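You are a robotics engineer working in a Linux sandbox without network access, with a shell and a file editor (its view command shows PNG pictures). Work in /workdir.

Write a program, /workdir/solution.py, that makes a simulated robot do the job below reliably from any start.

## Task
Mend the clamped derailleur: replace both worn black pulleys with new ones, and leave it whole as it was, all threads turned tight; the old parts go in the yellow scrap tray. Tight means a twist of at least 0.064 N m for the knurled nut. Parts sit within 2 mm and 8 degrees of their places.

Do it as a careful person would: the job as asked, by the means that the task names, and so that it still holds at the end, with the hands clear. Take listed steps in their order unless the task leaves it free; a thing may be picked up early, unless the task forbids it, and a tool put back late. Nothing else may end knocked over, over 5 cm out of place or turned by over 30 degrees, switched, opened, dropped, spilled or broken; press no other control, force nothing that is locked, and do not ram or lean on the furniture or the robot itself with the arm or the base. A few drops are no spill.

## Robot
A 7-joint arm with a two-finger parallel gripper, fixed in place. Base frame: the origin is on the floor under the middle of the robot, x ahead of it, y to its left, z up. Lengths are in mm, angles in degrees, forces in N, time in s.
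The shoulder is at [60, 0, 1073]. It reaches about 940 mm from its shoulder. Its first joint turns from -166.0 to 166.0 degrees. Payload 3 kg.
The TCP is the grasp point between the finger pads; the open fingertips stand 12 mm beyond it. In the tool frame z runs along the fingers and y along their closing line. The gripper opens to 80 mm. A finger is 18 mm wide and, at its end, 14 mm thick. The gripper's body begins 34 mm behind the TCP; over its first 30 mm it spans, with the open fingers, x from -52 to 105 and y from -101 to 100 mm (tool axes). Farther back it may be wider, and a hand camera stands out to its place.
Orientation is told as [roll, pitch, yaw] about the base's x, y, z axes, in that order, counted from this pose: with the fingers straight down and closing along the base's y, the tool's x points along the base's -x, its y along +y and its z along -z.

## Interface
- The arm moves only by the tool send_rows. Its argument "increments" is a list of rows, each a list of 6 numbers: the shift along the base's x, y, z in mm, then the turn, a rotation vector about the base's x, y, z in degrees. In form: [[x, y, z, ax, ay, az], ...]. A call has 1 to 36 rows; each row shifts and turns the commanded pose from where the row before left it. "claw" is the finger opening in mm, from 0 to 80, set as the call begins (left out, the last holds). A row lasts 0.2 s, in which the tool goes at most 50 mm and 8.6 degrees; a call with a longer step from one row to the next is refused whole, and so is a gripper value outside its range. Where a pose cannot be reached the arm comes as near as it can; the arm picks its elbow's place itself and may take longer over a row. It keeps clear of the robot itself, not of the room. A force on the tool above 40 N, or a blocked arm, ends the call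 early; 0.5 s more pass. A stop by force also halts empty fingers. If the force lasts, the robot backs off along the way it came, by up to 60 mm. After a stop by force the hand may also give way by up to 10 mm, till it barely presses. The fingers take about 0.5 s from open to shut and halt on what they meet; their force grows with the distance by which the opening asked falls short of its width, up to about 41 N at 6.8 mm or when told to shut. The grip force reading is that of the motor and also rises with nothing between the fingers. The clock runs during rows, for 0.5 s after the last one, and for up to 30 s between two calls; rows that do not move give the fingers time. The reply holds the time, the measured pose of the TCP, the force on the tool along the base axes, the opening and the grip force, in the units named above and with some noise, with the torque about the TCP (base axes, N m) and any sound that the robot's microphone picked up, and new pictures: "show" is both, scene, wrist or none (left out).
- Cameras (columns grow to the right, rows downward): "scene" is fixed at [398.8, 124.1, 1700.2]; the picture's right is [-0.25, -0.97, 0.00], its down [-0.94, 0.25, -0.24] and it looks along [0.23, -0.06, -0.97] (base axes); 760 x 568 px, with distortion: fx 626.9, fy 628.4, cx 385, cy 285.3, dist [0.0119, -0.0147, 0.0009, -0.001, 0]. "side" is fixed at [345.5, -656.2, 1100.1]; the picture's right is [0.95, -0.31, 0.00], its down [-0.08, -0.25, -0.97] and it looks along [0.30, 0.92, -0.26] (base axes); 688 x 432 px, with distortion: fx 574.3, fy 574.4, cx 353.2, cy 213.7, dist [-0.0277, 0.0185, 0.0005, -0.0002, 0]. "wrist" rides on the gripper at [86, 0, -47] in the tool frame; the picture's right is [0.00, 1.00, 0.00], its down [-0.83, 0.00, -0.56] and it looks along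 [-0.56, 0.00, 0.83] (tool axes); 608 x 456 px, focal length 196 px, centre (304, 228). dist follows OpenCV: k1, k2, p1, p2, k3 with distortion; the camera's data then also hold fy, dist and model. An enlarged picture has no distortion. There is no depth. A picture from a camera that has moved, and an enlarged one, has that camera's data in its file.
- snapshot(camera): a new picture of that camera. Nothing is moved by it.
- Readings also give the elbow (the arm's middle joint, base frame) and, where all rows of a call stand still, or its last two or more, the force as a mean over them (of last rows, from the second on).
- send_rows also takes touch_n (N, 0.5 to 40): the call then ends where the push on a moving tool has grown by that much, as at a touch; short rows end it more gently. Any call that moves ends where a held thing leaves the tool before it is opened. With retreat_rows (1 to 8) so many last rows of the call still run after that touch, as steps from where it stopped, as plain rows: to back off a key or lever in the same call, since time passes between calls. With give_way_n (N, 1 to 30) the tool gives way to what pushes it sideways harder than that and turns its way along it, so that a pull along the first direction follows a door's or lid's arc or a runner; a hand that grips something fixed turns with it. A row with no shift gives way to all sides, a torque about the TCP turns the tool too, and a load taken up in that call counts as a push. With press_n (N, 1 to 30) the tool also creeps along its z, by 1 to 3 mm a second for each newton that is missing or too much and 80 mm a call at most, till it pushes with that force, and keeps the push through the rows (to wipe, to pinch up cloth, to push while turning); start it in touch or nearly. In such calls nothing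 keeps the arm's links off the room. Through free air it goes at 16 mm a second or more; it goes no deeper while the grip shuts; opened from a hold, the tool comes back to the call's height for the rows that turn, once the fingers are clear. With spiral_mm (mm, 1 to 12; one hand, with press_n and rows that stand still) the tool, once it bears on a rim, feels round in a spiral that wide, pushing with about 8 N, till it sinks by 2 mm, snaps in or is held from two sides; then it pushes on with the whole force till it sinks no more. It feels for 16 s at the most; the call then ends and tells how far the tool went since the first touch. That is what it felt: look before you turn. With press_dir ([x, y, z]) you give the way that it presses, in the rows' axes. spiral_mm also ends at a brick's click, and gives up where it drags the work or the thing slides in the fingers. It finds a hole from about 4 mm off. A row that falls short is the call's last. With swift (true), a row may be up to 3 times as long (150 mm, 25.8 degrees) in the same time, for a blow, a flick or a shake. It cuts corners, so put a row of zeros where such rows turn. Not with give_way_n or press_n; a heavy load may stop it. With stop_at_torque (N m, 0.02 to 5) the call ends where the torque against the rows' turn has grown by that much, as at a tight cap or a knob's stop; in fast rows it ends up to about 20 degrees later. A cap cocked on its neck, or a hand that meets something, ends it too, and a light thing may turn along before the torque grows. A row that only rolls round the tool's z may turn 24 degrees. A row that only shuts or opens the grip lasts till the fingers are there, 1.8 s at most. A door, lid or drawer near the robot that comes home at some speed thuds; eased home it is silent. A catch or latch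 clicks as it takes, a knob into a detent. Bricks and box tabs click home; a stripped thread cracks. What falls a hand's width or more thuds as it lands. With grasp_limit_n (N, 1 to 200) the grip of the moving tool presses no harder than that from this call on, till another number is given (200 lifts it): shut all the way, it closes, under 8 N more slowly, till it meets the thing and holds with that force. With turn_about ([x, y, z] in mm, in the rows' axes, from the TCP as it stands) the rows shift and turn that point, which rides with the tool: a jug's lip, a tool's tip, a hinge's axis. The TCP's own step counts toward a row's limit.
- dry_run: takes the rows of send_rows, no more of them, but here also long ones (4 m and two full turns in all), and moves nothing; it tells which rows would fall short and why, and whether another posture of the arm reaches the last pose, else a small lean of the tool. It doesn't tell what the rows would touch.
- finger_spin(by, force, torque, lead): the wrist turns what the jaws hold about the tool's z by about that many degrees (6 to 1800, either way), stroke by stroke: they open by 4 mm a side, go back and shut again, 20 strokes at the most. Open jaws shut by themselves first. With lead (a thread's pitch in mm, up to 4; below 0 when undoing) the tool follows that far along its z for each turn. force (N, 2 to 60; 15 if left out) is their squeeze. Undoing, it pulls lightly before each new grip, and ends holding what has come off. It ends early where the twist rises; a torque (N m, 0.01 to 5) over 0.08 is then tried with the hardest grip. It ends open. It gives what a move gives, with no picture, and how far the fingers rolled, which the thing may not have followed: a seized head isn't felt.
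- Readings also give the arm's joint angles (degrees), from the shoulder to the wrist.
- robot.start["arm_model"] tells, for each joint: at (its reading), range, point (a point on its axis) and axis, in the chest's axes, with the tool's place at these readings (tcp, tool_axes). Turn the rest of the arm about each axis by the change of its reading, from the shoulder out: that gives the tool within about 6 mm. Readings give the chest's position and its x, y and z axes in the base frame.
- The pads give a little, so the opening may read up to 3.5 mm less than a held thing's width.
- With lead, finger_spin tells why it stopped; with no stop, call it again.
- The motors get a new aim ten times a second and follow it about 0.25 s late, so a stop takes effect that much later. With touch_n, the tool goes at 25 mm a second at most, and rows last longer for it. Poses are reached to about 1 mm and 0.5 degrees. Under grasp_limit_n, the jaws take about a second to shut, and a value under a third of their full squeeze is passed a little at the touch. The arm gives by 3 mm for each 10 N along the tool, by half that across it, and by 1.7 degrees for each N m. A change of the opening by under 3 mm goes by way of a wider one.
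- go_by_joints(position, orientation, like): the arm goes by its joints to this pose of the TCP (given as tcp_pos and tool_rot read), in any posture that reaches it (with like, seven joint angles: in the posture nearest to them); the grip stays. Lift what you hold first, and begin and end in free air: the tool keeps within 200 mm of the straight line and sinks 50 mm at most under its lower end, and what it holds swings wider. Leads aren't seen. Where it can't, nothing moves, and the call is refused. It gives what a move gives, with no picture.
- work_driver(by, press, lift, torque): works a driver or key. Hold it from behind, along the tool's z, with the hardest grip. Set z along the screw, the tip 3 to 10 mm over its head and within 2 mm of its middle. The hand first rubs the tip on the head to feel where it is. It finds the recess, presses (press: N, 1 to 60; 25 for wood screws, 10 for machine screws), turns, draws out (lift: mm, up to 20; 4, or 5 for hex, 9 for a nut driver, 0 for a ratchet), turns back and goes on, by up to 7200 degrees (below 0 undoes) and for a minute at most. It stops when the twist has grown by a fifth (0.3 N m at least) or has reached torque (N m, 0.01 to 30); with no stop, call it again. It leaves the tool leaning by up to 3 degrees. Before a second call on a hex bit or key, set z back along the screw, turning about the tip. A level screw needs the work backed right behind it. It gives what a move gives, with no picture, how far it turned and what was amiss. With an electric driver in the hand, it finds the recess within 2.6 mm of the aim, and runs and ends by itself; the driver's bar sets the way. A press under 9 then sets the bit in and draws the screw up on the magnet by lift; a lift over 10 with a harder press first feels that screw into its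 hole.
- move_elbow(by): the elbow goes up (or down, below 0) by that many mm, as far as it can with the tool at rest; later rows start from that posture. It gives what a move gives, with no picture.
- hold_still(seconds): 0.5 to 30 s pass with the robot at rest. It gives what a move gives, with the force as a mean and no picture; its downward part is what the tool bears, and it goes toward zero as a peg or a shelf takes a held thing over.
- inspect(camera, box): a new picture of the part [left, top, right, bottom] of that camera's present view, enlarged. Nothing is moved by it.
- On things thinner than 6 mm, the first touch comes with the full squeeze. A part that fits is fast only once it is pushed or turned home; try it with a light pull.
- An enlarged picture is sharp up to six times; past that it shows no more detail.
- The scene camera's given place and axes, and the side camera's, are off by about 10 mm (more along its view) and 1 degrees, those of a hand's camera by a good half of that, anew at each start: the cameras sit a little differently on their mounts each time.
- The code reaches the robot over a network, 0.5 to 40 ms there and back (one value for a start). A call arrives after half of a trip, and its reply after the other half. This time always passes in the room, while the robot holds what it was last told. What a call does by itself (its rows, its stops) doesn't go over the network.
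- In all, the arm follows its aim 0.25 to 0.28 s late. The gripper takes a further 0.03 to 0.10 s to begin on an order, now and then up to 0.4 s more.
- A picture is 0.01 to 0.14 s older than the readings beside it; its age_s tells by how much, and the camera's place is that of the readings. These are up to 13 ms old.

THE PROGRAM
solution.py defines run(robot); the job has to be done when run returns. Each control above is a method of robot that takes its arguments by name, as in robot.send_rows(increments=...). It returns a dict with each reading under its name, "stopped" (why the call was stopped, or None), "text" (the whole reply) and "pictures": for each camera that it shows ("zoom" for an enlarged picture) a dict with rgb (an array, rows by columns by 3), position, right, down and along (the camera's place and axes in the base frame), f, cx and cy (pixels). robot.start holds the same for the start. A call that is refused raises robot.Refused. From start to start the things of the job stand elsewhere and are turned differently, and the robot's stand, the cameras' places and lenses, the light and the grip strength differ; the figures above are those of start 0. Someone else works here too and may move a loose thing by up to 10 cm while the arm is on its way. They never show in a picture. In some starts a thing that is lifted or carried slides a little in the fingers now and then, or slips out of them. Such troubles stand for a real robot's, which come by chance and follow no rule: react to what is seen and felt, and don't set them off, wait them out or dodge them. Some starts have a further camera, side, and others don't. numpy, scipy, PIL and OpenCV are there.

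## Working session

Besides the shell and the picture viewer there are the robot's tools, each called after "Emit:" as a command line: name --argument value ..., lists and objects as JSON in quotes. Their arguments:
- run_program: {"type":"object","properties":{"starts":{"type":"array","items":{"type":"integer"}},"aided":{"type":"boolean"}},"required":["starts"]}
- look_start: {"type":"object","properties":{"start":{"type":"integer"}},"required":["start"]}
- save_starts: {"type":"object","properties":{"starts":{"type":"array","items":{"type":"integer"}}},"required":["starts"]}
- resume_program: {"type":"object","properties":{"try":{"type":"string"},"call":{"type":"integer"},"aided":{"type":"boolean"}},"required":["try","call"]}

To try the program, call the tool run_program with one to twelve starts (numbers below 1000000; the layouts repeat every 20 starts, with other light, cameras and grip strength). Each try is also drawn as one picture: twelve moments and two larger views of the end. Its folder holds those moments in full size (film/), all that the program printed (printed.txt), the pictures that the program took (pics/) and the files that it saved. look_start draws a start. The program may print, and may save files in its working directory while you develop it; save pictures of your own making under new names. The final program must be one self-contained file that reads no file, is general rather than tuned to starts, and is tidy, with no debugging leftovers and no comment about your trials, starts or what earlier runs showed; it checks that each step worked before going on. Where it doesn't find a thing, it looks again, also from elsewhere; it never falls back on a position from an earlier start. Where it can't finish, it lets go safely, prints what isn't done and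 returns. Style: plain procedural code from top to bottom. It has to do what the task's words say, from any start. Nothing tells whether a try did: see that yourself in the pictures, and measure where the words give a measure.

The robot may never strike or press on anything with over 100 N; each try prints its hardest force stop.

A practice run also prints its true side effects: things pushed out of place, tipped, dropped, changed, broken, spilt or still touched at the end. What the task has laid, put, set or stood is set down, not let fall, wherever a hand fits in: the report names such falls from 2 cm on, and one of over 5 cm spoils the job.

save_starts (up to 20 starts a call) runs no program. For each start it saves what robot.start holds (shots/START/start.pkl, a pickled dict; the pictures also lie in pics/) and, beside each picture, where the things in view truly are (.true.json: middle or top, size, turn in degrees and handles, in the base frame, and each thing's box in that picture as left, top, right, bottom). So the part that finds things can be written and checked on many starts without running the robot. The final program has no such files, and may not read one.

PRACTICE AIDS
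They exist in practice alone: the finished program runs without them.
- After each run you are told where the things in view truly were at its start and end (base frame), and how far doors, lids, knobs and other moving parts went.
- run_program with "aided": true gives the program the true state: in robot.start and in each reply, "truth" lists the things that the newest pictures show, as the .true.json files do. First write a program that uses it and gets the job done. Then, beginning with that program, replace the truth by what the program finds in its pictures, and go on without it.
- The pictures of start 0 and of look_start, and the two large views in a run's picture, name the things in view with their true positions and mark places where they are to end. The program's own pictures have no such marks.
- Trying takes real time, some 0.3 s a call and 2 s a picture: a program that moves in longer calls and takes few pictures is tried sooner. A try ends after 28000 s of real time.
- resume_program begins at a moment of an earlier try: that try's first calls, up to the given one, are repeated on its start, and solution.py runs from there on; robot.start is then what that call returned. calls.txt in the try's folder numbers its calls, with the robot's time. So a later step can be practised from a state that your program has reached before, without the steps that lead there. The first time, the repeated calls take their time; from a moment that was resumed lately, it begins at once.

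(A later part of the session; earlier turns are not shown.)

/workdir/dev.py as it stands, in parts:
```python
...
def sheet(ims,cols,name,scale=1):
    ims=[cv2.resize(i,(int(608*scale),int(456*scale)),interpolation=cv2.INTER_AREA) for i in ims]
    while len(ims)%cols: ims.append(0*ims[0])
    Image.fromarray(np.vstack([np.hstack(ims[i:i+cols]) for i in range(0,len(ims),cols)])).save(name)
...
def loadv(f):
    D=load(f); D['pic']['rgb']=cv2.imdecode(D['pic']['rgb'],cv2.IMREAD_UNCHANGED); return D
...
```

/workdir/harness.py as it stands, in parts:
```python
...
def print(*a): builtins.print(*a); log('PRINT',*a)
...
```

```bash
cd /workdir && cat src/g_find.py src/h_handle.py
```

```text
# ---------------------------------------------------------------- finding loose parts

def is_another(key, pose, view):
    """Whether what shows at this pose is the other part of the same kind."""
    part = now['things'][key][0]
    ray = sight_axes(view, pose[0] + UP * 5)[:, 2]
    return any(np.linalg.norm(np.cross(place[0] - pose[0], ray)) < 0.3 * part['size'] + 4
               for name, (other, place) in now['things'].items() if name != key and other['name'] == part['name'])


def candidates(key, view, near, reach, heights):
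    """What could be this part in the picture, the likeliest first, as (shape, pose)."""
    part = now['things'][key][0]
    shapes = (NUT, LYING_NUT) if part['name'] == NUT['name'] else (part,)
    found = [(score, shape, pose) for shape in shapes for height in heights
             for score, pose in scan(shape, view, over_bench(near, height), reach)
             if score > 0.17 and has_colour(shape, pose, view) and not is_another(key, pose, view)]
    return [entry[1:] for entry in sorted(found, key=lambda entry: -entry[0])]


def look_closely(key, near, reach):
    """Note the part's pose if it is within reach of near; gives the picture that shows it."""
    hover(near, max(TRAVEL, near[2] - now['cage'][2] + 2 * now['things'][key][0]['size']))
    view = look(near + UP * 5, now['things'][key][0]['size'] + reach + 8)
    fits = [(fit(shape, [view], pose, 1, 4, 4), shape)
            for shape, pose in candidates(key, view, near, reach, [near[2] - now['cage'][2]])[:2]]
    if fits:
        (pose, score), shape = max(fits, key=lambda entry: entry[0][1])
        if score > SURE:
            now['things'][key] = shape, pose
            return view
    return None


def find(key):
    """Look for a part where it was last, then from higher up around there, then all over the bench."""
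    part, (last, _) = now['things'][key]
    view = look_closely(key, last, 25 if part is TRAY else 14)
    if view:
        return view
    around = [on_cage(ahead, left, 0) for ahead in (-230, -70, 90) for left in (-170, 0, 150)]
    for middle in [last] + sorted(around, key=lambda point: apart(point, last)):
        hover(middle, 190)
        wide = look(over_bench(middle, 10), 125 + part['size'])
        tried = []
        for shape, pose in candidates(key, wide, middle, 120, [0] if part is TRAY else [2, 16, 50]):
            if len(tried) < 3 and all(apart(pose[0], other) > 15 for other in tried):
                tried.append(pose[0])
                pose, score = fit(shape, [wide], pose, 1, 12, 6)
                view = score > 0.25 and look_closely(key, pose[0], 20)
                if view:
                    return view
    raise Failed('the ' + part['name'] + ' was not found')


# ---------------------------------------------------------------- picking and placing

def leaning(normal, yaw):
    """The angles of a hand with this yaw whose z runs along normal."""
    x, y, z = normal @ turn(yaw)
    return np.array([yaw, np.degrees(np.arctan2(x, z)), -np.degrees(np.arcsin(y))])


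def best_aim(key, point, aims, opening):
    """Of these angles for the hand at point, those with the most room and the least turning."""
    tops = obstacles(but=key)
    return max((aim for aim in aims if can_turn_to(aim[0], point)),
               key=lambda aim: min(clearance(tops, point, aim, opening), 25) - 0.03 * abs(aim[0] - now['aim'][0]))


def grip_yaws(key):
    """The yaws at which the jaws meet the part well; on the derailleur they close across the cage."""
    part, pose = now['things'][key]
    if part is not PLATE and min(apart(pose[0], on_cage(0, side, 0)) for side in (STUD, -STUD)) < 3:
        return now['heading'] + np.array([-90, 90])
    step = {0: 10, 180: 180}.get(part['period'], part['period'] / 2)
    return heading(pose[1]) + (0 if step == 180 else 90) + step * np.arange(-round(540 / step), round(540 / step))


def take_hold(key):
    """Note that the jaws, just shut, hold this part where it was seen."""
    part, pose = now['things'][key]
    position, axes = hand()
    now['grip'] = (pose[0] - position) @ axes * [1, 0, 1], axes.T @ pose[1]
    now['carried'] = key


def pick(key, attempt):
    """Find the part, look again from just over it, grip it and lift it. False if that did not work."""
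    first = find(key)
    part, pose = now['things'][key]
    normal = pose[1][:, 2] if slant(pose[1]) > 5 and part is not LYING_NUT else UP
    aims = [leaning(normal, yaw) for yaw in grip_yaws(key)]
    if part is LYING_NUT:
        aims = [aim + [0, -12, 0] for aim in aims]
    opening = part['opening'] - (4 if attempt % 2 else 0)
    aim = best_aim(key, pose[0] + normal * part['grip'], aims, opening)
    open_to(opening)
    travel(pose[0] + normal * (part['grip'] + 38), aim)
    second = look(pose[0] + UP * 5, part['size'] + 12)
    pose = fit(part, [first, second], pose, 0.5, 3, 3)[0]
    if fit(part, [second], pose, 0.3, 0.3, 1)[1] < SURE:
        return False
    now['things'][key] = part, pose
    if part['period'] == 180:
        aim[0] += (heading(pose[1]) - aim[0] + 90) % 180 - 90

    point = pose[0] + normal * (part['grip'] + (1.5 if part is LYING_NUT else 0))
    move(point + normal * 18, aim)
    settle(point + normal * 18, 0.6)
    below = part['below'] if pose[0][2] > now['cage'][2] + 14 else 0
    if move(point - normal * below, step=4, touch_n=5):
        settle(point - normal * below)
    elif (tcp() - point) @ normal < 2.5:
        rise(0.4)
    else:
        move(point + normal * 38)
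        return False
    send([STILL], claw=0)
    if abs(now['reply']['grip_width'] - part['width']) > 2.0:
        open_to(opening)
        move(point + normal * 38)
        return False
    take_hold(key)
    return move(tcp() + normal * 24, step=4, touch_n=12) or let_go(key)


def let_go(key):
    """Open the jaws just enough, and draw the hand straight up."""
    part = now['things'][key][0]
    now['things'][key] = part, held_pose()
    open_to(now['reply']['grip_width'] + 7)
    rise(30, step=15)
    return False


def held_pose():
    position, axes = hand()
    return position + axes @ now['grip'][0], axes @ now['grip'][1]


def measure_grip():
    """See how the part lies in the jaws now: it may have slid down, and a large part also sideways or round.

    False if it is not held about as it was taken.
    """
    part = now['things'][now['carried']][0]
    view = look(held_pose()[0] + UP * 4, part['size'] + 12)
    origin, axes = held_pose()
    fits = [fit(part, [view], (origin - UP * drop, axes), 0.25, 1.2, 2, upright=True) for drop in (0, 3.5)]
    pose, score = max(fits, key=lambda entry: entry[1])
    if score < 0.42 and part is not NUT:
        yaws = heading(axes) + np.array([-4, 0, 4]) if part is PLATE else None
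        rough = [entry for drop in (0, 4) for entry in scan(part, view, origin - UP * drop, 14, yaws, keep=2)]
        rough = [entry[1] for entry in sorted(rough, key=lambda entry: -entry[0])[:3]]
        pose, score = max([(pose, score + 0.04)] + [fit(part, [view], start, 1, 4, 6) for start in rough],
                          key=lambda entry: entry[1])
    if score < 0.25 or slant(pose[1]) > 15 or abs(now['reply']['grip_width'] - part['width']) > 2.5:
        return False
    position, axes = hand()
    now['grip'] = (pose[0] - position) @ axes, axes.T @ pose[1]
    return True


def carriage(yaw):
    """The angles that hold the part level at this yaw of the hand, and the way from its origin to the TCP then."""
    x, y, z = now['grip'][1][:, 2]
    aim = np.array([yaw, -np.degrees(np.arcsin(x)), np.degrees(np.arctan2(y, z))])
    if slant(now['grip'][1]) < 1.5:
        aim = level(yaw)
    return aim, -turn(*aim) @ now['grip'][0]


def set_down(key, place, yaw, slack):
    """Lower the held part till it or the fingers touch, and let go if that is within slack mm over place."""
    aim, offset = carriage(yaw)
    travel(place + offset + UP * 45, aim)
    if not measure_grip():
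        slack = 18
    aim, offset = carriage(yaw)
    point = place + offset + UP * max(0, FINGERTIP - offset[2])
    move(point + UP * 32, aim)
    settle(point + UP * 32, 0.7)
    if move(point + UP * 7, step=5, touch_n=4):
        move(point - UP * 5, step=2, touch_n=2.5)
    if tcp()[2] - point[2] > slack:
        rise(35, step=10)
        return False
    let_go(key)
    return True


def park(key):
    """Set the held part down on the bench; a place that turns out to be taken is not tried again."""
    part = now['things'][key][0]
    yaw = now['heading'] + 90
    place = free_spot(part, level(yaw))
    if not set_down(key, place, yaw, 3):
        now['fixed'] = np.vstack([now['fixed'], place + UP * 25])
        return False
    find(key)
    return True


def stand_up(key):
    """Tip a nut that was picked up lying on its side back onto its face."""
    tops = obstacles()
    aims = [np.array([now['heading'] + yaw, 42, 0]) for yaw in (0, 90, -90, 180)]
    place = free_spot(dict(NUT, size=25), level(now['heading'] + 90))
    aim = max((aim for aim in aims if can_turn_to(aim[0], place)),
              key=lambda aim: min(clearance(tops, place + UP * 12, aim, 20), 25) - 0.03 * abs(aim[0] - now['aim'][0]))
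    travel(place + UP * 60, level(aim[0]))
    move(place + UP * 40, aim)
    move(place + UP * 3, step=3, touch_n=2.5)
    let_go(key)
    now['things'][key] = NUT, (place, np.eye(3))
    move(tcp() + UP * 30, level(aim[0]))


def in_tray(key):
    tray = now['things']['tray'][1]
    along, across, up = (now['things'][key][1][0] - tray[0]) @ tray[1]
    return abs(across) < TRAY_INSIDE[0] - 18 and abs(along) < TRAY_INSIDE[1] - 18 and up < TRAY_HEIGHT - 8


def tray_spot(key):
    """The place in the tray and the hand's yaw that leave room for the hand and for the other pulley."""
    position, axes = now['things']['tray'][1]
    others = [pose[0] for name, (part, pose) in now['things'].items() if part is OLD and name != key and in_tray(name)]
    tops = obstacles()
    tops = tops[(np.abs(tops[:, :2] - position[:2]).max(1) < 200) & (tops[:, 2] > position[2] + 18)]
    choices = []
    for along in (-27, -24, -20, -12, 0, 12, 20, 24, 27):
        for across in (-9, 0, 9):
            place = position + axes @ [along, across, TRAY_FLOOR]
            spread = min([apart(place, other) for other in others] + [50]) if others else 2 * abs(along)
            for yaw in heading(axes) + np.arange(-360, 400, 7.5):
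                if can_turn_to(yaw, place):
                    gap = clearance(tops, place + UP * FINGERTIP, level(yaw), OLD['width'] + 7)
                    merit = 3 * min(gap, 4) + 0.5 * min(gap, 12) + 0.5 * spread - 0.01 * abs(yaw - now['aim'][0])
                    choices.append((merit, place, yaw))
    return max(choices, key=lambda choice: choice[0])[1:]


def scrap(key):
    """Lay the held pulley in the tray, and see that it is there."""
    find('tray')
    if not set_down(key, *tray_spot(key), 12):
        return False
    find(key)
    return in_tray(key)


def slip_on(key, left, seat, yaw, slack):
    """Lower the held part onto its stud or studs; if it stays more than slack mm short, feel for the hole.

    Gives by how much it is short of its seat in the end.
    """
    place, above = on_cage(0, left, seat), on_cage(0, left, STUD_TOP + 7)
    aim, offset = carriage(yaw)
    travel(above + offset + UP * 8, aim)
    if not measure_grip():
        return np.inf
    skew = (heading(now['grip'][1]) + 90) % 180 - 90 if now['things'][key][0] is PLATE else 0
    aim, offset = carriage(yaw - skew)
    move(above + offset, aim)
    settle(above + offset, 0.4)
    move(place + offset - UP * 2, step=2, touch_n=4)
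    if held_pose()[0][2] - place[2] > slack:
        send([STILL] * 2, press_n=6, spiral_mm=4, press_dir=[0, 0, -1])
    return held_pose()[0][2] - place[2]


def sits(key, left, seat):
    """Whether the part is seen in its place on the derailleur."""
    now['things'][key] = now['things'][key][0], (on_cage(0, left, seat), now['things'][key][1][1])
    first = find(key)
    part, pose = now['things'][key]
    if apart(pose[0], on_cage(0, left, 0)) > 8:
        return False
    move(on_cage(45, left, TRAVEL + 20), level(now['heading']))
    pose = fit(part, [first, look(pose[0] + UP * 5, part['size'] + 12)], pose, 0.5, 3, 3)[0]
    now['things'][key] = part, pose
    return np.linalg.norm(pose[0] - on_cage(0, left, seat)) < 2 and slant(pose[1]) < 5


def mount(key, left, seat):
    """Fit the held pulley or plate; one that will not go on is set down, to be gripped anew."""
    slack = 2.5 + now['things'][key][0]['below']
    yaw = min((yaw for yaw in now['heading'] + np.array([90, -90]) if can_turn_to(yaw, on_cage(0, left, 0))),
              key=lambda yaw: abs(yaw - now['aim'][0]))
    for _ in range(3):
        if slip_on(key, left, seat, yaw, slack) <= slack:
            let_go(key)
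            return sits(key, left, seat)
        rise(15, step=3)
    park(key)
    return False
```

```bash
cd /workdir && cat src/i_thread.py src/j_job.py src/z_test.py; cat build.sh ed.py ev.py harness.py dev.py
```

```text
# ---------------------------------------------------------------- threads

def strokes(left, start, by, height, feed, **options):
    """Quarter turns of a nut from the yaw start: yields the number of each when it is done, the jaws still shut.

    The open jaws swing only between the diagonals, where they are clear of the block on the plate.
    height(n) is the TCP's height over the bench for stroke n, and feed(n) how far it moves up during it.
    """
    shift = np.zeros(3)
    for number in range(45):
        now['aim'] = level(now['heading'] + start)
        if number:
            send([STILL, np.append(shift, [0, 0, 0])] + rolls(now['aim'][0] - angles()[0]), claw=21)
        settle(on_cage(0, left, height(number)), 2)
        shift = (on_cage(0, left, height(number)) - tcp()) * 0.6
        shift[2] += height(number + 1) - height(number) - feed(number)
        send([STILL] + rolls(by, feed(number)) + [STILL] * 2 * (feed(number) > 1), claw=0, **options)
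        now['aim'] = level(angles()[0])
        yield number


def unscrew(key, left):
    """Turn a nut off its stud, trying it with a light pull once it is nearly off; ends holding it."""
    rise_per_stroke = PITCH / 4
    last = int((STUD_TOP - NUT_SEAT - 3) / rise_per_stroke)
    point = on_cage(0, left, NUT_SEAT + NUT['grip'] + 0.3)
    open_to(21)
    travel(point + UP * 25, level(now['heading'] + 45))
    settle(point + UP * 25, 0.6)
    move(point, step=5, touch_n=5)
    settle(point)

    def height(number):
        return NUT_SEAT + NUT['grip'] + 0.3 + rise_per_stroke * max(0, min(number, last) - 3)

    for number in strokes(left, 45, 90, height, lambda number: 3.2 if number >= last - 3 else rise_per_stroke):
        lifted = tcp()[2] - on_cage(0, left, height(number))[2]
        if number == 0 and abs(now['reply']['grip_width'] - NUT['width']) > 2:
            break
        if number >= last - 3 and lifted > 2 and now['reply']['mean force'][2] > -1.5:
            now['things'][key] = NUT, (on_cage(0, left, STUD_TOP - 3 + lifted), np.eye(3))
            return take_hold(key)
    raise Failed('a nut does not come off')


def start_thread(key, left):
    """Set the held nut on its stud and give it a quarter turn. True once it holds against a light pull."""
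    for slack in (1.0, -np.inf, -np.inf):
        if slip_on(key, left, STUD_TOP - 3, now['heading'] + 135, slack) > 8:
            continue
        send([[0, 0, -0.11, 0, 0, -90 / 11]] * 11, turn_about=(held_pose()[0] - tcp()).tolist())
        now['aim'] = angles()
        if not rise(6, step=1, touch_n=3):
            return True
    return False


def screw_on(key, left):
    """Start the held nut, run it down, and tighten it till three strokes in a row end at a firm twist."""
    if not start_thread(key, left):
        park(key)
        return False

    def height(number):
        return max(NUT_SEAT + 0.6, STUD_TOP - 3.2 - number * PITCH / 4) + NUT['grip']

    open_to(21)
    move(on_cage(0, left, height(0)), level(now['heading'] + 135))
    firm = 0
    for _ in strokes(left, 135, -90, height, lambda number: -0.45, stop_at_torque=FIRM):
        firm = firm + 1 if 'torque' in (now['reply']['stopped'] or '') else 0
        if firm == 3 or now['reply']['grip_width'] < NUT['width'] - 3:
            break
    if firm == 3:
        send([[0, 0, 0, 0, 0, -3]] * 6)     # ends gently, so that the wrist does not swing back
    open_to(21)
    rise(25, step=15)
    if sits(key, left, NUT_SEAT):
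        if firm < 3:
            raise Failed('a nut is down, but does not get tight')
        return True
    if apart(now['things'][key][1][0], on_cage(0, left, 0)) < 3:
        unscrew(key, left)
    return False


# ---------------------------------------------------------------- the job

def bring(key, put, *where):
    """Pick a part up and put it in its place; again, if it is dropped or is not seen there afterwards."""
    for attempt in range(8):
        try:
            if now['carried'] or pick(key, attempt):
                if now['things'][key][0] is LYING_NUT:
                    stand_up(key)
                elif put(key, *where):
                    return
        except Dropped:
            print('The', now['things'][key][0]['name'], 'slipped out of the fingers; looking for it.')
            now['things'][key] = now['things'][key][0], (over_bench(tcp(), 0), np.eye(3))
            open_to(now['things'][key][0]['opening'])
    raise Failed('the ' + now['things'][key][0]['name'] + ' could not be put in its place')


def take_stock():
    """Find the derailleur, the tray and the new pulleys."""
    picture, (position, axes) = now['reply']['pictures']['wrist'], hand()
    now['camera'] = dict(picture, position=(picture['position'] - position) @ axes,
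                         **{name: picture[name] @ axes for name in ('right', 'down', 'along')})
    find_derailleur()
    calibrate()
    across = turn(now['heading'] + 90)
    now['things']['plate'] = PLATE, (on_cage(0, 0, PLATE_SEAT), across)
    for side, left in SIDES:
        now['things'][side + ' nut'] = NUT, (on_cage(0, left, NUT_SEAT), across)
        now['things'][side + ' old'] = OLD, (on_cage(0, left, PULLEY_SEAT), across)
    survey()
    find('tray')


def withdraw():
    """Set down what the hand still holds, and take the hand clear."""
    try:
        if now['carried']:
            park(now['carried'])
    except (Failed, Dropped):
        pass
    if not now['carried']:
        open_to(now['reply']['grip_width'] + 7)
    rise(max(0.0, now.get('cage', tcp())[2] + 200 - tcp()[2]), touch_n=15)


def run(robot):
    now.clear()
    now.update(robot=robot, reply=robot.start, mount=np.zeros(6), things={}, carried=None)
    now['aim'] = angles()
    steps = ['find the parts', 'take the nuts off', 'take the plate off', 'scrap the worn pulleys',
             'fit the new pulleys', 'put the plate back', 'screw the nuts on and tighten them', 'check the tray']
    try:
        take_stock()
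        steps.pop(0)

        for side, left in SIDES:
            unscrew(side + ' nut', left)
            bring(side + ' nut', park)
        steps.pop(0)

        bring('plate', park)
        steps.pop(0)

        for side, _ in SIDES:
            bring(side + ' old', scrap)
        steps.pop(0)

        for side, left in SIDES:
            bring(side + ' new', mount, left, PULLEY_SEAT)
        steps.pop(0)

        bring('plate', mount, 0, PLATE_SEAT)
        steps.pop(0)

        for side, left in SIDES:
            bring(side + ' nut', screw_on, left)
        steps.pop(0)

        find('tray')
        for side, _ in SIDES:
            find(side + ' old')
            if not in_tray(side + ' old'):
                bring(side + ' old', scrap)
        print('Done: new pulleys fitted, both nuts tight, worn pulleys in the tray.')
    except (Failed, robot.Refused) as error:
        print('Stopped: %s. Not done: %s.' % (error, '; '.join(steps)))
    withdraw()
def run(robot):
    now.clear()
    now.update(robot=robot, reply=robot.start, mount=np.zeros(6), things={}, carried=None)
    now['aim'] = angles()
    take_stock()
    key = 'left nut'
    unscrew(key, STUD)
    for trial, (ahead, left, yaw) in enumerate(((-150, 0, 90), (-170, 40, 20), (-160, -20, 150), (-130, 30, 60))):
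        log('PRINT trial', trial)
        try:
            if not now['carried'] and not pick(key, 0):
                continue
            travel(on_cage(ahead, left, 70), level(now['heading'] + yaw))
            move(on_cage(ahead, left, 45), [now['heading'] + yaw, 55, 0])
            open_to(28); send([STILL] * 8)
            move(on_cage(ahead, left, 90), level(now['heading'] + yaw))
            now['things'][key] = NUT, (over_bench(tcp(), 0), np.eye(3))
            bring(key, park)
        except Dropped:
            open_to(28)
        except Failed as e:
            log('PRINT', e)
    withdraw()
#!/bin/bash
cd /workdir
if [ "$1" = final ]; then cat src/[a-y]_*.py > solution.py; elif [ "$1" = test ]; then cat src/[a-y]_*.py src/z_test.py harness.py > solution.py; else cat src/[a-y]_*.py harness.py > solution.py; fi
python3 -m py_compile solution.py && wc -l solution.py
def sub(p,a,b):
    p='/workdir/'+p; s=open(p).read(); assert s.count(a)==1,(p,a,s.count(a)); open(p,'w').write(s.replace(a,b))
def between(p,a,b,new):
    p='/workdir/'+p; s=open(p).read(); i=s.index(a); j=s.index(b,i) if b else len(s); open(p,'w').write(s[:i]+new+s[j:])
import sys,re,glob,numpy as np
lim=float(sys.argv[2]) if len(sys.argv)>2 else 9
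for d in sorted(glob.glob(f'/workdir/runs/{sys.argv[1]}*')):
    L=open(d+'/log.txt').read().split('\n'); out=[]; last=''
    for l in L:
        m=re.match(r'#(\d+) (\S+) ([\d.]+) (\S+) (\S+) (\S+) r (\S+) (\S+) (\S+) F (\S+) (\S+) (\S+) Mz (\S+) w (\S+) g (\S+) j2 (\S+)(.*)',l)
        if m:
            last=m[1]; F=np.array([float(m[i]) for i in(10,11,12)]); x=m[17].split('|')[0].strip()
            usual=any(k in m[2] for k in('feel_nut_top','screw_on/strokes','start_thread/rise')) or ('set_down/move' in m[2] or 'slip_on/move' in m[2]) and 'touch' in x
            if np.linalg.norm(F)>(lim+8 if 'strokes' in m[2] or 'feel' in m[2] else lim) or (x and not usual) or 'limit' in x:
                out.append(f"#{m[1]} {m[2]} ({m[4]},{m[5]},{m[6]}) y{m[9]} F{F.round().astype(int).tolist()} w{m[14]} {x[:70]}")
        elif l.startswith('PRINT') and 'Done' not in l: out.append(f'#{last} '+l[:90])
        elif re.match(r'    (sits .* False|start_thread .* False)',l): out.append(f'#{last}'+l[:90])
        elif l.startswith('    measure_grip'):
            v=[float(x) for x in re.findall(r'-?[\d.]+',l)]
            if abs(v[0])>2 or max(abs(v[3]),abs(v[4]))>2.5 or v[2]<-16: out.append(f'#{last}'+l)
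    print(d.split('/')[-1],L[-2][:12]); [print('  ',o) for o in out]


# ======== development harness
import builtins, pickle, sys, time, traceback
_t0=time.process_time()
def log(*a):
    with open('log.txt','a') as f: builtins.print(*[np.round(x,2).tolist() if isinstance(x,(np.ndarray,float,np.floating)) else x for x in a],file=f)
_skip=('clock','tcp_pos','tool_rot','ft_force','moment','grip_width','grip_force','joint angles','elbow','chest position','chest axes',"joints allow a turn about the tool's z of",'mean force','stops so far')
class _Spy:
    def __init__(s,r): s.r=r; s.start=r.start; s.Refused=r.Refused; s.n=0; s.pic=0; s.truth=r.start.get('truth')
    def __getattr__(s,name):
        f=getattr(s.r,name)
        def call(**k):
            r=f(**k); s.n+=1
            who='/'.join([x.name for x in traceback.extract_stack()[:-1] if x.filename.endswith('solution.py') and x.name not in('run','send','<genexpr>','call','wrapped')][-3:])
            if r.get('pictures'):
                s.pic+=1; s.truth=r.get('truth')
                for c,p in r['pictures'].items():
                    q=dict(p); q['rgb']=cv2.imencode('.png',p['rgb'])[1]
                    pickle.dump(dict(pic=q,r={a:b for a,b in now['reply'].items() if a not in('pictures','text','truth')},truth=s.truth,who=who,now={a:b for a,b in now.items() if a in('mount','cage','heading','bench colour','grip','aim','carried')}),open(f'v{s.n:04d}.pkl','wb'))
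                log(f'#{s.n}',who,'PIC')
            else:
                extra=[l.split('; the commanded')[0].replace('the force on the tool changed by as much as was asked','touch') for l in r['text'].split('\n') if l.split(':')[0] not in _skip]
                log(f'#{s.n}',who,r['clock'],*r['tcp_pos'],'r',*r['tool_rot'],'F',*r.get('mean force',r['ft_force']),'Mz',r['moment'][2],'w',r['grip_width'],'g',r['grip_force'],'j2',round(r['joint angles'][1]),*extra,'|',*(np.sum(k['increments'],0)[:3] if 'increments' in k else []))
            return r
        return call
def _true(name,p):
    t=[x for x in (now['robot'].truth or []) if x['name']==name and 'centre' in x]
    if not t: return ''
    x=min(t,key=lambda x:np.linalg.norm(np.array(x['centre'])-p)); return f"TRUE {x['centre']} yaw {x['yaw']} tilt {x['tilt']}"
def _wrap(name,show):
    if name not in globals(): return
    f=globals()[name]
    def wrapped(*a,**k):
        r=f(*a,**k); log('   ',name,*show(r,*a,**k)); return r
    globals()[name]=wrapped
_wrap('fit',lambda r,part,views,*a,**k:(part['name'],len(views),r[0][0],'yaw',heading(r[0][1]),'slant',slant(r[0][1]),'score',float(r[1]),_true(part['name'],r[0][0])))
_wrap('adjust',lambda r,*a:(now['mount'],now['cage'],now['heading'],'miss',float(np.median(r)),float(r.max()),len(r)))
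_wrap('spot_cage',lambda r,*a:r or ['none'])
_wrap('feel_nut_top',lambda r:(r,))
_wrap('best_aim',lambda r,*a,**k:(r,))
_wrap('free_spot',lambda r,*a,**k:(r,))
_wrap('tray_spot',lambda r,*a,**k:r)
_wrap('measure_grip',lambda r,*a,**k:(now['grip'][0],Rotation.from_matrix(now['grip'][1]).as_euler('xyz',degrees=True)))
_wrap('scan_',lambda r,part,view,near,reach,*a,**k:(part['name'],near,reach,[(round(float(s),2),np.round(p[0][:2]).tolist()) for s,p in r[:2]]))
_wrap('slip_on',lambda r,*a:(a[0],r))
_wrap('start_thread',lambda r,*a:(a[0],r))
_wrap('sits',lambda r,key,left,seat:(key,r,now['things'][key][1][0]-on_cage(0,left,seat),slant(now['things'][key][1][1])))
def _dump(r,*a):
    pickle.dump({k:v for k,v in now.items() if k not in('robot','reply')},open('state.pkl','wb')); return [(k,np.round(v[1][0]).tolist()) for k,v in now['things'].items()]
_wrap('survey',_dump)
def print(*a): builtins.print(*a); log('PRINT',*a)
_run=run
def run(robot):
    try: _run(_Spy(robot))
    finally: log('cpu',time.process_time()-_t0)
import pickle,glob,time,json,sys
from PIL import Image
src=''.join(open(f).read() for f in sorted(glob.glob('/workdir/src/[a-y]_*.py')))
exec(compile(src,'src','exec'))
def load(f): return pickle.load(open(f,'rb'))
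def overlay(view,part,pose,col=(0,255,0),im=None):
    im=view['rgb'].copy() if im is None else im
    e=facing(part['edges'],pose,view)
    for u,v in project(view,e[:,:3]@pose[1].T+pose[0]):
        cv2.circle(im,(int(round(u*4)),int(round(v*4))),4,col,-1,cv2.LINE_AA,2)
    return im
def sheet(ims,cols,name,scale=1):
    ims=[cv2.resize(i,(int(608*scale),int(456*scale)),interpolation=cv2.INTER_AREA) for i in ims]
    while len(ims)%cols: ims.append(0*ims[0])
    Image.fromarray(np.vstack([np.hstack(ims[i:i+cols]) for i in range(0,len(ims),cols)])).save(name)
def eul(R): return Rotation.from_matrix(R).as_euler('xyz',degrees=True).round(1)
np.set_printoptions(suppress=True,linewidth=200)
def loadv(f):
    D=load(f); D['pic']['rgb']=cv2.imdecode(D['pic']['rgb'],cv2.IMREAD_UNCHANGED); return D
def restore(f):
    D=loadv(f); S=load(f.rsplit('/',1)[0]+'/state.pkl'); now.clear(); now.update(S); now.update(D['now']); now['reply']=D['r']
    position,axes=hand()
    cam=dict(S['camera'], position=position + axes @ S['camera']['position'], **{name: axes @ S['camera'][name] for name in ('right', 'down', 'along')})
    return D,make_view(dict(cam,**{n:D['pic'][n] for n in('rgb','f','cx','cy')}),now['mount'])
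```

View /workdir/start0/pics/000_side.png

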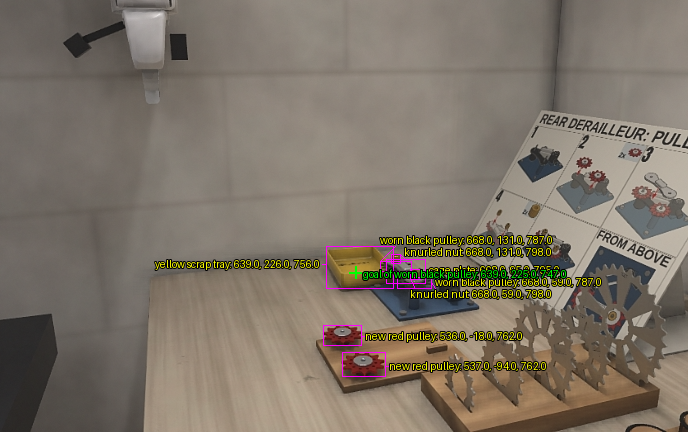

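```bash
cd /workdir && ls runs | tail -20; ls runs/016*; python3 ev.py 016; python3 ev.py 015
```

```text
010_start0
011_start1
011_start12
011_start15
011_start18
011_start3
011_start9
012_start0
012_start1
012_start12
013_start1
014_start0
014_start1
014_start12
015_start0
015_start13
015_start18
015_start5
016_start2
016_start7
runs/016_start2:
calls.txt
film
film.png
log.txt
pics
printed.txt
solution.py
state.pkl
v0001.pkl
v0004.pkl
v0007.pkl
v0010.pkl
v0013.pkl
v0016.pkl
v0019.pkl
v0022.pkl
v0025.pkl
v0028.pkl
v0031.pkl
v0039.pkl
v0042.pkl
v0110.pkl
v0114.pkl
v0117.pkl
v0123.pkl
v0133.pkl
v0139.pkl
v0148.pkl
v0154.pkl
v0166.pkl
v0172.pkl
v0182.pkl
v0188.pkl
v0200.pkl
v0206.pkl
v0218.pkl
v0224.pkl
v0233.pkl
v0239.pkl
v0248.pkl
v0254.pkl
v0266.pkl
v0272.pkl
v0281.pkl
v0287.pkl

runs/016_start7:
calls.txt
film
film.png
log.txt
pics
printed.txt
solution.py
state.pkl
v0001.pkl
v0004.pkl
v0007.pkl
v0010.pkl
v0013.pkl
v0016.pkl
v0019.pkl
v0022.pkl
v0025.pkl
v0028.pkl
v0031.pkl
v0039.pkl
v0042.pkl
v0109.pkl
v0113.pkl
v0116.pkl
v0121.pkl
v0134.pkl
v0143.pkl
v0146.pkl
v0151.pkl
v0169.pkl
v0174.pkl
v0191.pkl
v0200.pkl
v0203.pkl
v0208.pkl
v0228.pkl
v0233.pkl
v0247.pkl
v0257.pkl
v0260.pkl
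v0265.pkl
v0284.pkl
v0288.pkl
v0291.pkl
v0294.pkl
v0297.pkl
v0301.pkl
v0304.pkl
v0308.pkl
v0311.pkl
v0314.pkl
v0318.pkl
v0321.pkl
v0324.pkl
v0327.pkl
v0330.pkl
v0334.pkl
v0337.pkl
v0342.pkl
v0349.pkl
v0354.pkl
v0365.pkl
v0370.pkl
v0378.pkl
v0383.pkl
v0393.pkl
v0398.pkl
v0409.pkl
v0414.pkl
v0418.pkl
v0423.pkl
v0430.pkl
v0435.pkl
016_start2 cpu 36.15
   #100 PRINT trial 0
   #127 bring/pick/move (490.2,183.8,779.7) y89.6 F[-1, 1, 4] w28.0 stopped in row 2: touch
   #142 bring/pick/move (490.8,182.4,779.7) y88.3 F[-1, 2, 3] w24.1 stopped in row 2: touch
   #160 bring/pick/move (491.4,180.0,779.3) y90.7 F[-1, -1, 2] w28.4 stopped in row 2: touch
   #176 bring/pick/move (492.5,177.6,779.2) y90.7 F[0, -1, 4] w23.6 stopped in row 2: touch
   #194 bring/pick/move (490.9,177.5,779.4) y91.5 F[1, 0, 2] w28.0 stopped in row 2: touch
   #212 bring/pick/move (491.1,174.6,780.1) y92.6 F[-1, 0, 3] w24.0 stopped in row 2: touch
   #227 bring/pick/move (491.7,175.5,779.6) y91.7 F[-1, 0, 4] w28.0 stopped in row 2: touch
   #242 bring/pick/move (492.2,174.3,780.1) y91.4 F[0, 1, 2] w23.7 stopped in row 2: touch
   #243 PRINT the knurled nut could not be put in its place
   #243 PRINT trial 1
   #258 pick/settle/move (492.3,174.3,779.1) y92.4 F[0, -2, 9] w27.9 
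   #259 pick/settle/move (492.2,175.0,778.7) y92.5 F[-2, -2, 13] w28.2 
   #260 pick/move (492.3,175.9,779.5) y92.5 F[-1, 2, 4] w27.9 stopped in row 3: touch
   #261 PRINT trial 2
   #275 pick/move (492.4,172.6,779.6) y94.0 F[-1, 0, 4] w27.9 stopped in row 2: touch
   #276 PRINT trial 3
   #290 pick/move (492.0,170.1,780.0) y92.7 F[-1, 0, 3] w27.9 stopped in row 2: touch
016_start7 cpu 76.93
   #99 PRINT trial 0
   #122 bring/pick/move (469.7,179.4,776.7) y49.1 F[-6, -4, 18] w27.9 
   #123 pick/settle/move (469.8,179.5,776.2) y49.2 F[-6, -3, 28] w27.8 
   #124 pick/settle/move (470.5,180.2,774.1) y48.9 F[-1, 0, -1] w27.9 stopped in row 1: the force on the tool passed its limit at 41 N (the 
   #142 PRINT trial 1
   #199 PRINT trial 2
   #256 PRINT trial 3
   #344 bring/pick/move (528.0,24.2,767.5) y19.8 F[0, -1, 1] w27.9 stopped in row 3: touch
   #360 bring/pick/move (527.7,23.2,771.6) y20.7 F[0, 0, 0] w23.6 stopped in row 2: touch
   #373 bring/pick/move (527.3,23.5,771.7) y20.0 F[1, 0, 0] w27.8 stopped in row 2: touch
   #388 bring/pick/move (527.9,23.5,771.5) y20.1 F[0, 0, 0] w24.0 stopped in row 2: touch
   #404 bring/pick/move (528.3,23.3,771.7) y20.2 F[-1, -1, 2] w27.7 stopped in row 2: touch
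   #425 bring/pick/move (527.7,22.6,771.6) y19.5 F[-1, -1, 1] w27.7 stopped in row 2: touch
   #439 bring/pick/move (527.2,24.3,771.3) y20.4 F[1, 0, 0] w23.8 stopped in row 2: touch
   #440 PRINT the knurled nut could not be put in its place
015_start0 cpu 52.57
   #310 PRINT Stopped: the yellow scrap tray was not found. Not done: scrap the worn pulleys; fit 
015_start13 cpu 61.25
   #105 set_down/settle/move (467.2,291.7,785.2) y90.0 F[0, 0, 0] w0.0 stopped in row 1: the held thing left the tool
   #105 PRINT The knurled nut slipped out of the fingers; looking for it.
   #122 PRINT The knurled nut slipped out of the fingers; looking for it.
015_start18 cpu 55.02
015_start5 cpu 56.5
   #207    measure_grip [-1.03, 0.06, -18.61] [-1.73, -0.58, -0.26]
   #320 bring/mount/slip_on (667.6,231.1,792.5) y89.8 F[-1, 0, 3] w47.9 the tool went since the first touch: [-1.3, -0.1, -17.3] stopped in ro
   #354 bring/mount/slip_on (668.3,158.9,792.6) y-90.1 F[1, 1, 4] w47.4 the tool went since the first touch: [0.7, 0.6, 0.1] stopped in row 2:
   #381 bring/pick (454.2,164.6,755.0) y90.0 F[-1, 0, 5] w17.6 stopped in row 1: the force on the tool passed its limit at 40 N (the 
   #407    measure_grip [-0.13, 0.04, -17.21] [-0.07, -0.34, -0.25]
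   #415 bring/mount/slip_on (668.7,195.4,808.2) y89.7 F[0, 1, 5] w12.5 the tool went since the first touch: [0.5, 0.7, -2.0] stopped in row 2
```

```bash
cd /workdir && cat > t27.py <<'E'
from dev import *
ims=[]
for f in ['016_start2/v0042','016_start2/v0117','016_start2/v0123','016_start7/v0042','016_start7/v0337','016_start7/v0342']:
    D=loadv(f'runs/{f}.pkl'); ims.append(D['pic']['rgb']); print(f,D['who'],D['r']['tcp_pos'],D['r']['tool_rot'])
sheet(ims,3,'pics/s27.png',0.8)
E
python3 t27.py
```

```text
016_start2/v0042 find/look_closely/look [530.5, 172.1, 898.7] [0.1, -0.1, 0.1]
016_start2/v0117 find/look_closely/look [513.8, 167.0, 832.6] [-0.1, 0.5, 90.2]
016_start2/v0123 bring/pick/look [490.4, 173.9, 805.3] [0.0, -12.2, 91.6]
016_start7/v0042 find/look_closely/look [531.4, 246.3, 898.3] [-0.1, -0.1, 0.3]
016_start7/v0337 find/look_closely/look [533.9, 70.2, 832.7] [0.0, 0.1, 60.3]
016_start7/v0342 bring/pick/look [528.5, 24.0, 790.2] [-0.1, -11.7, 19.4]
```

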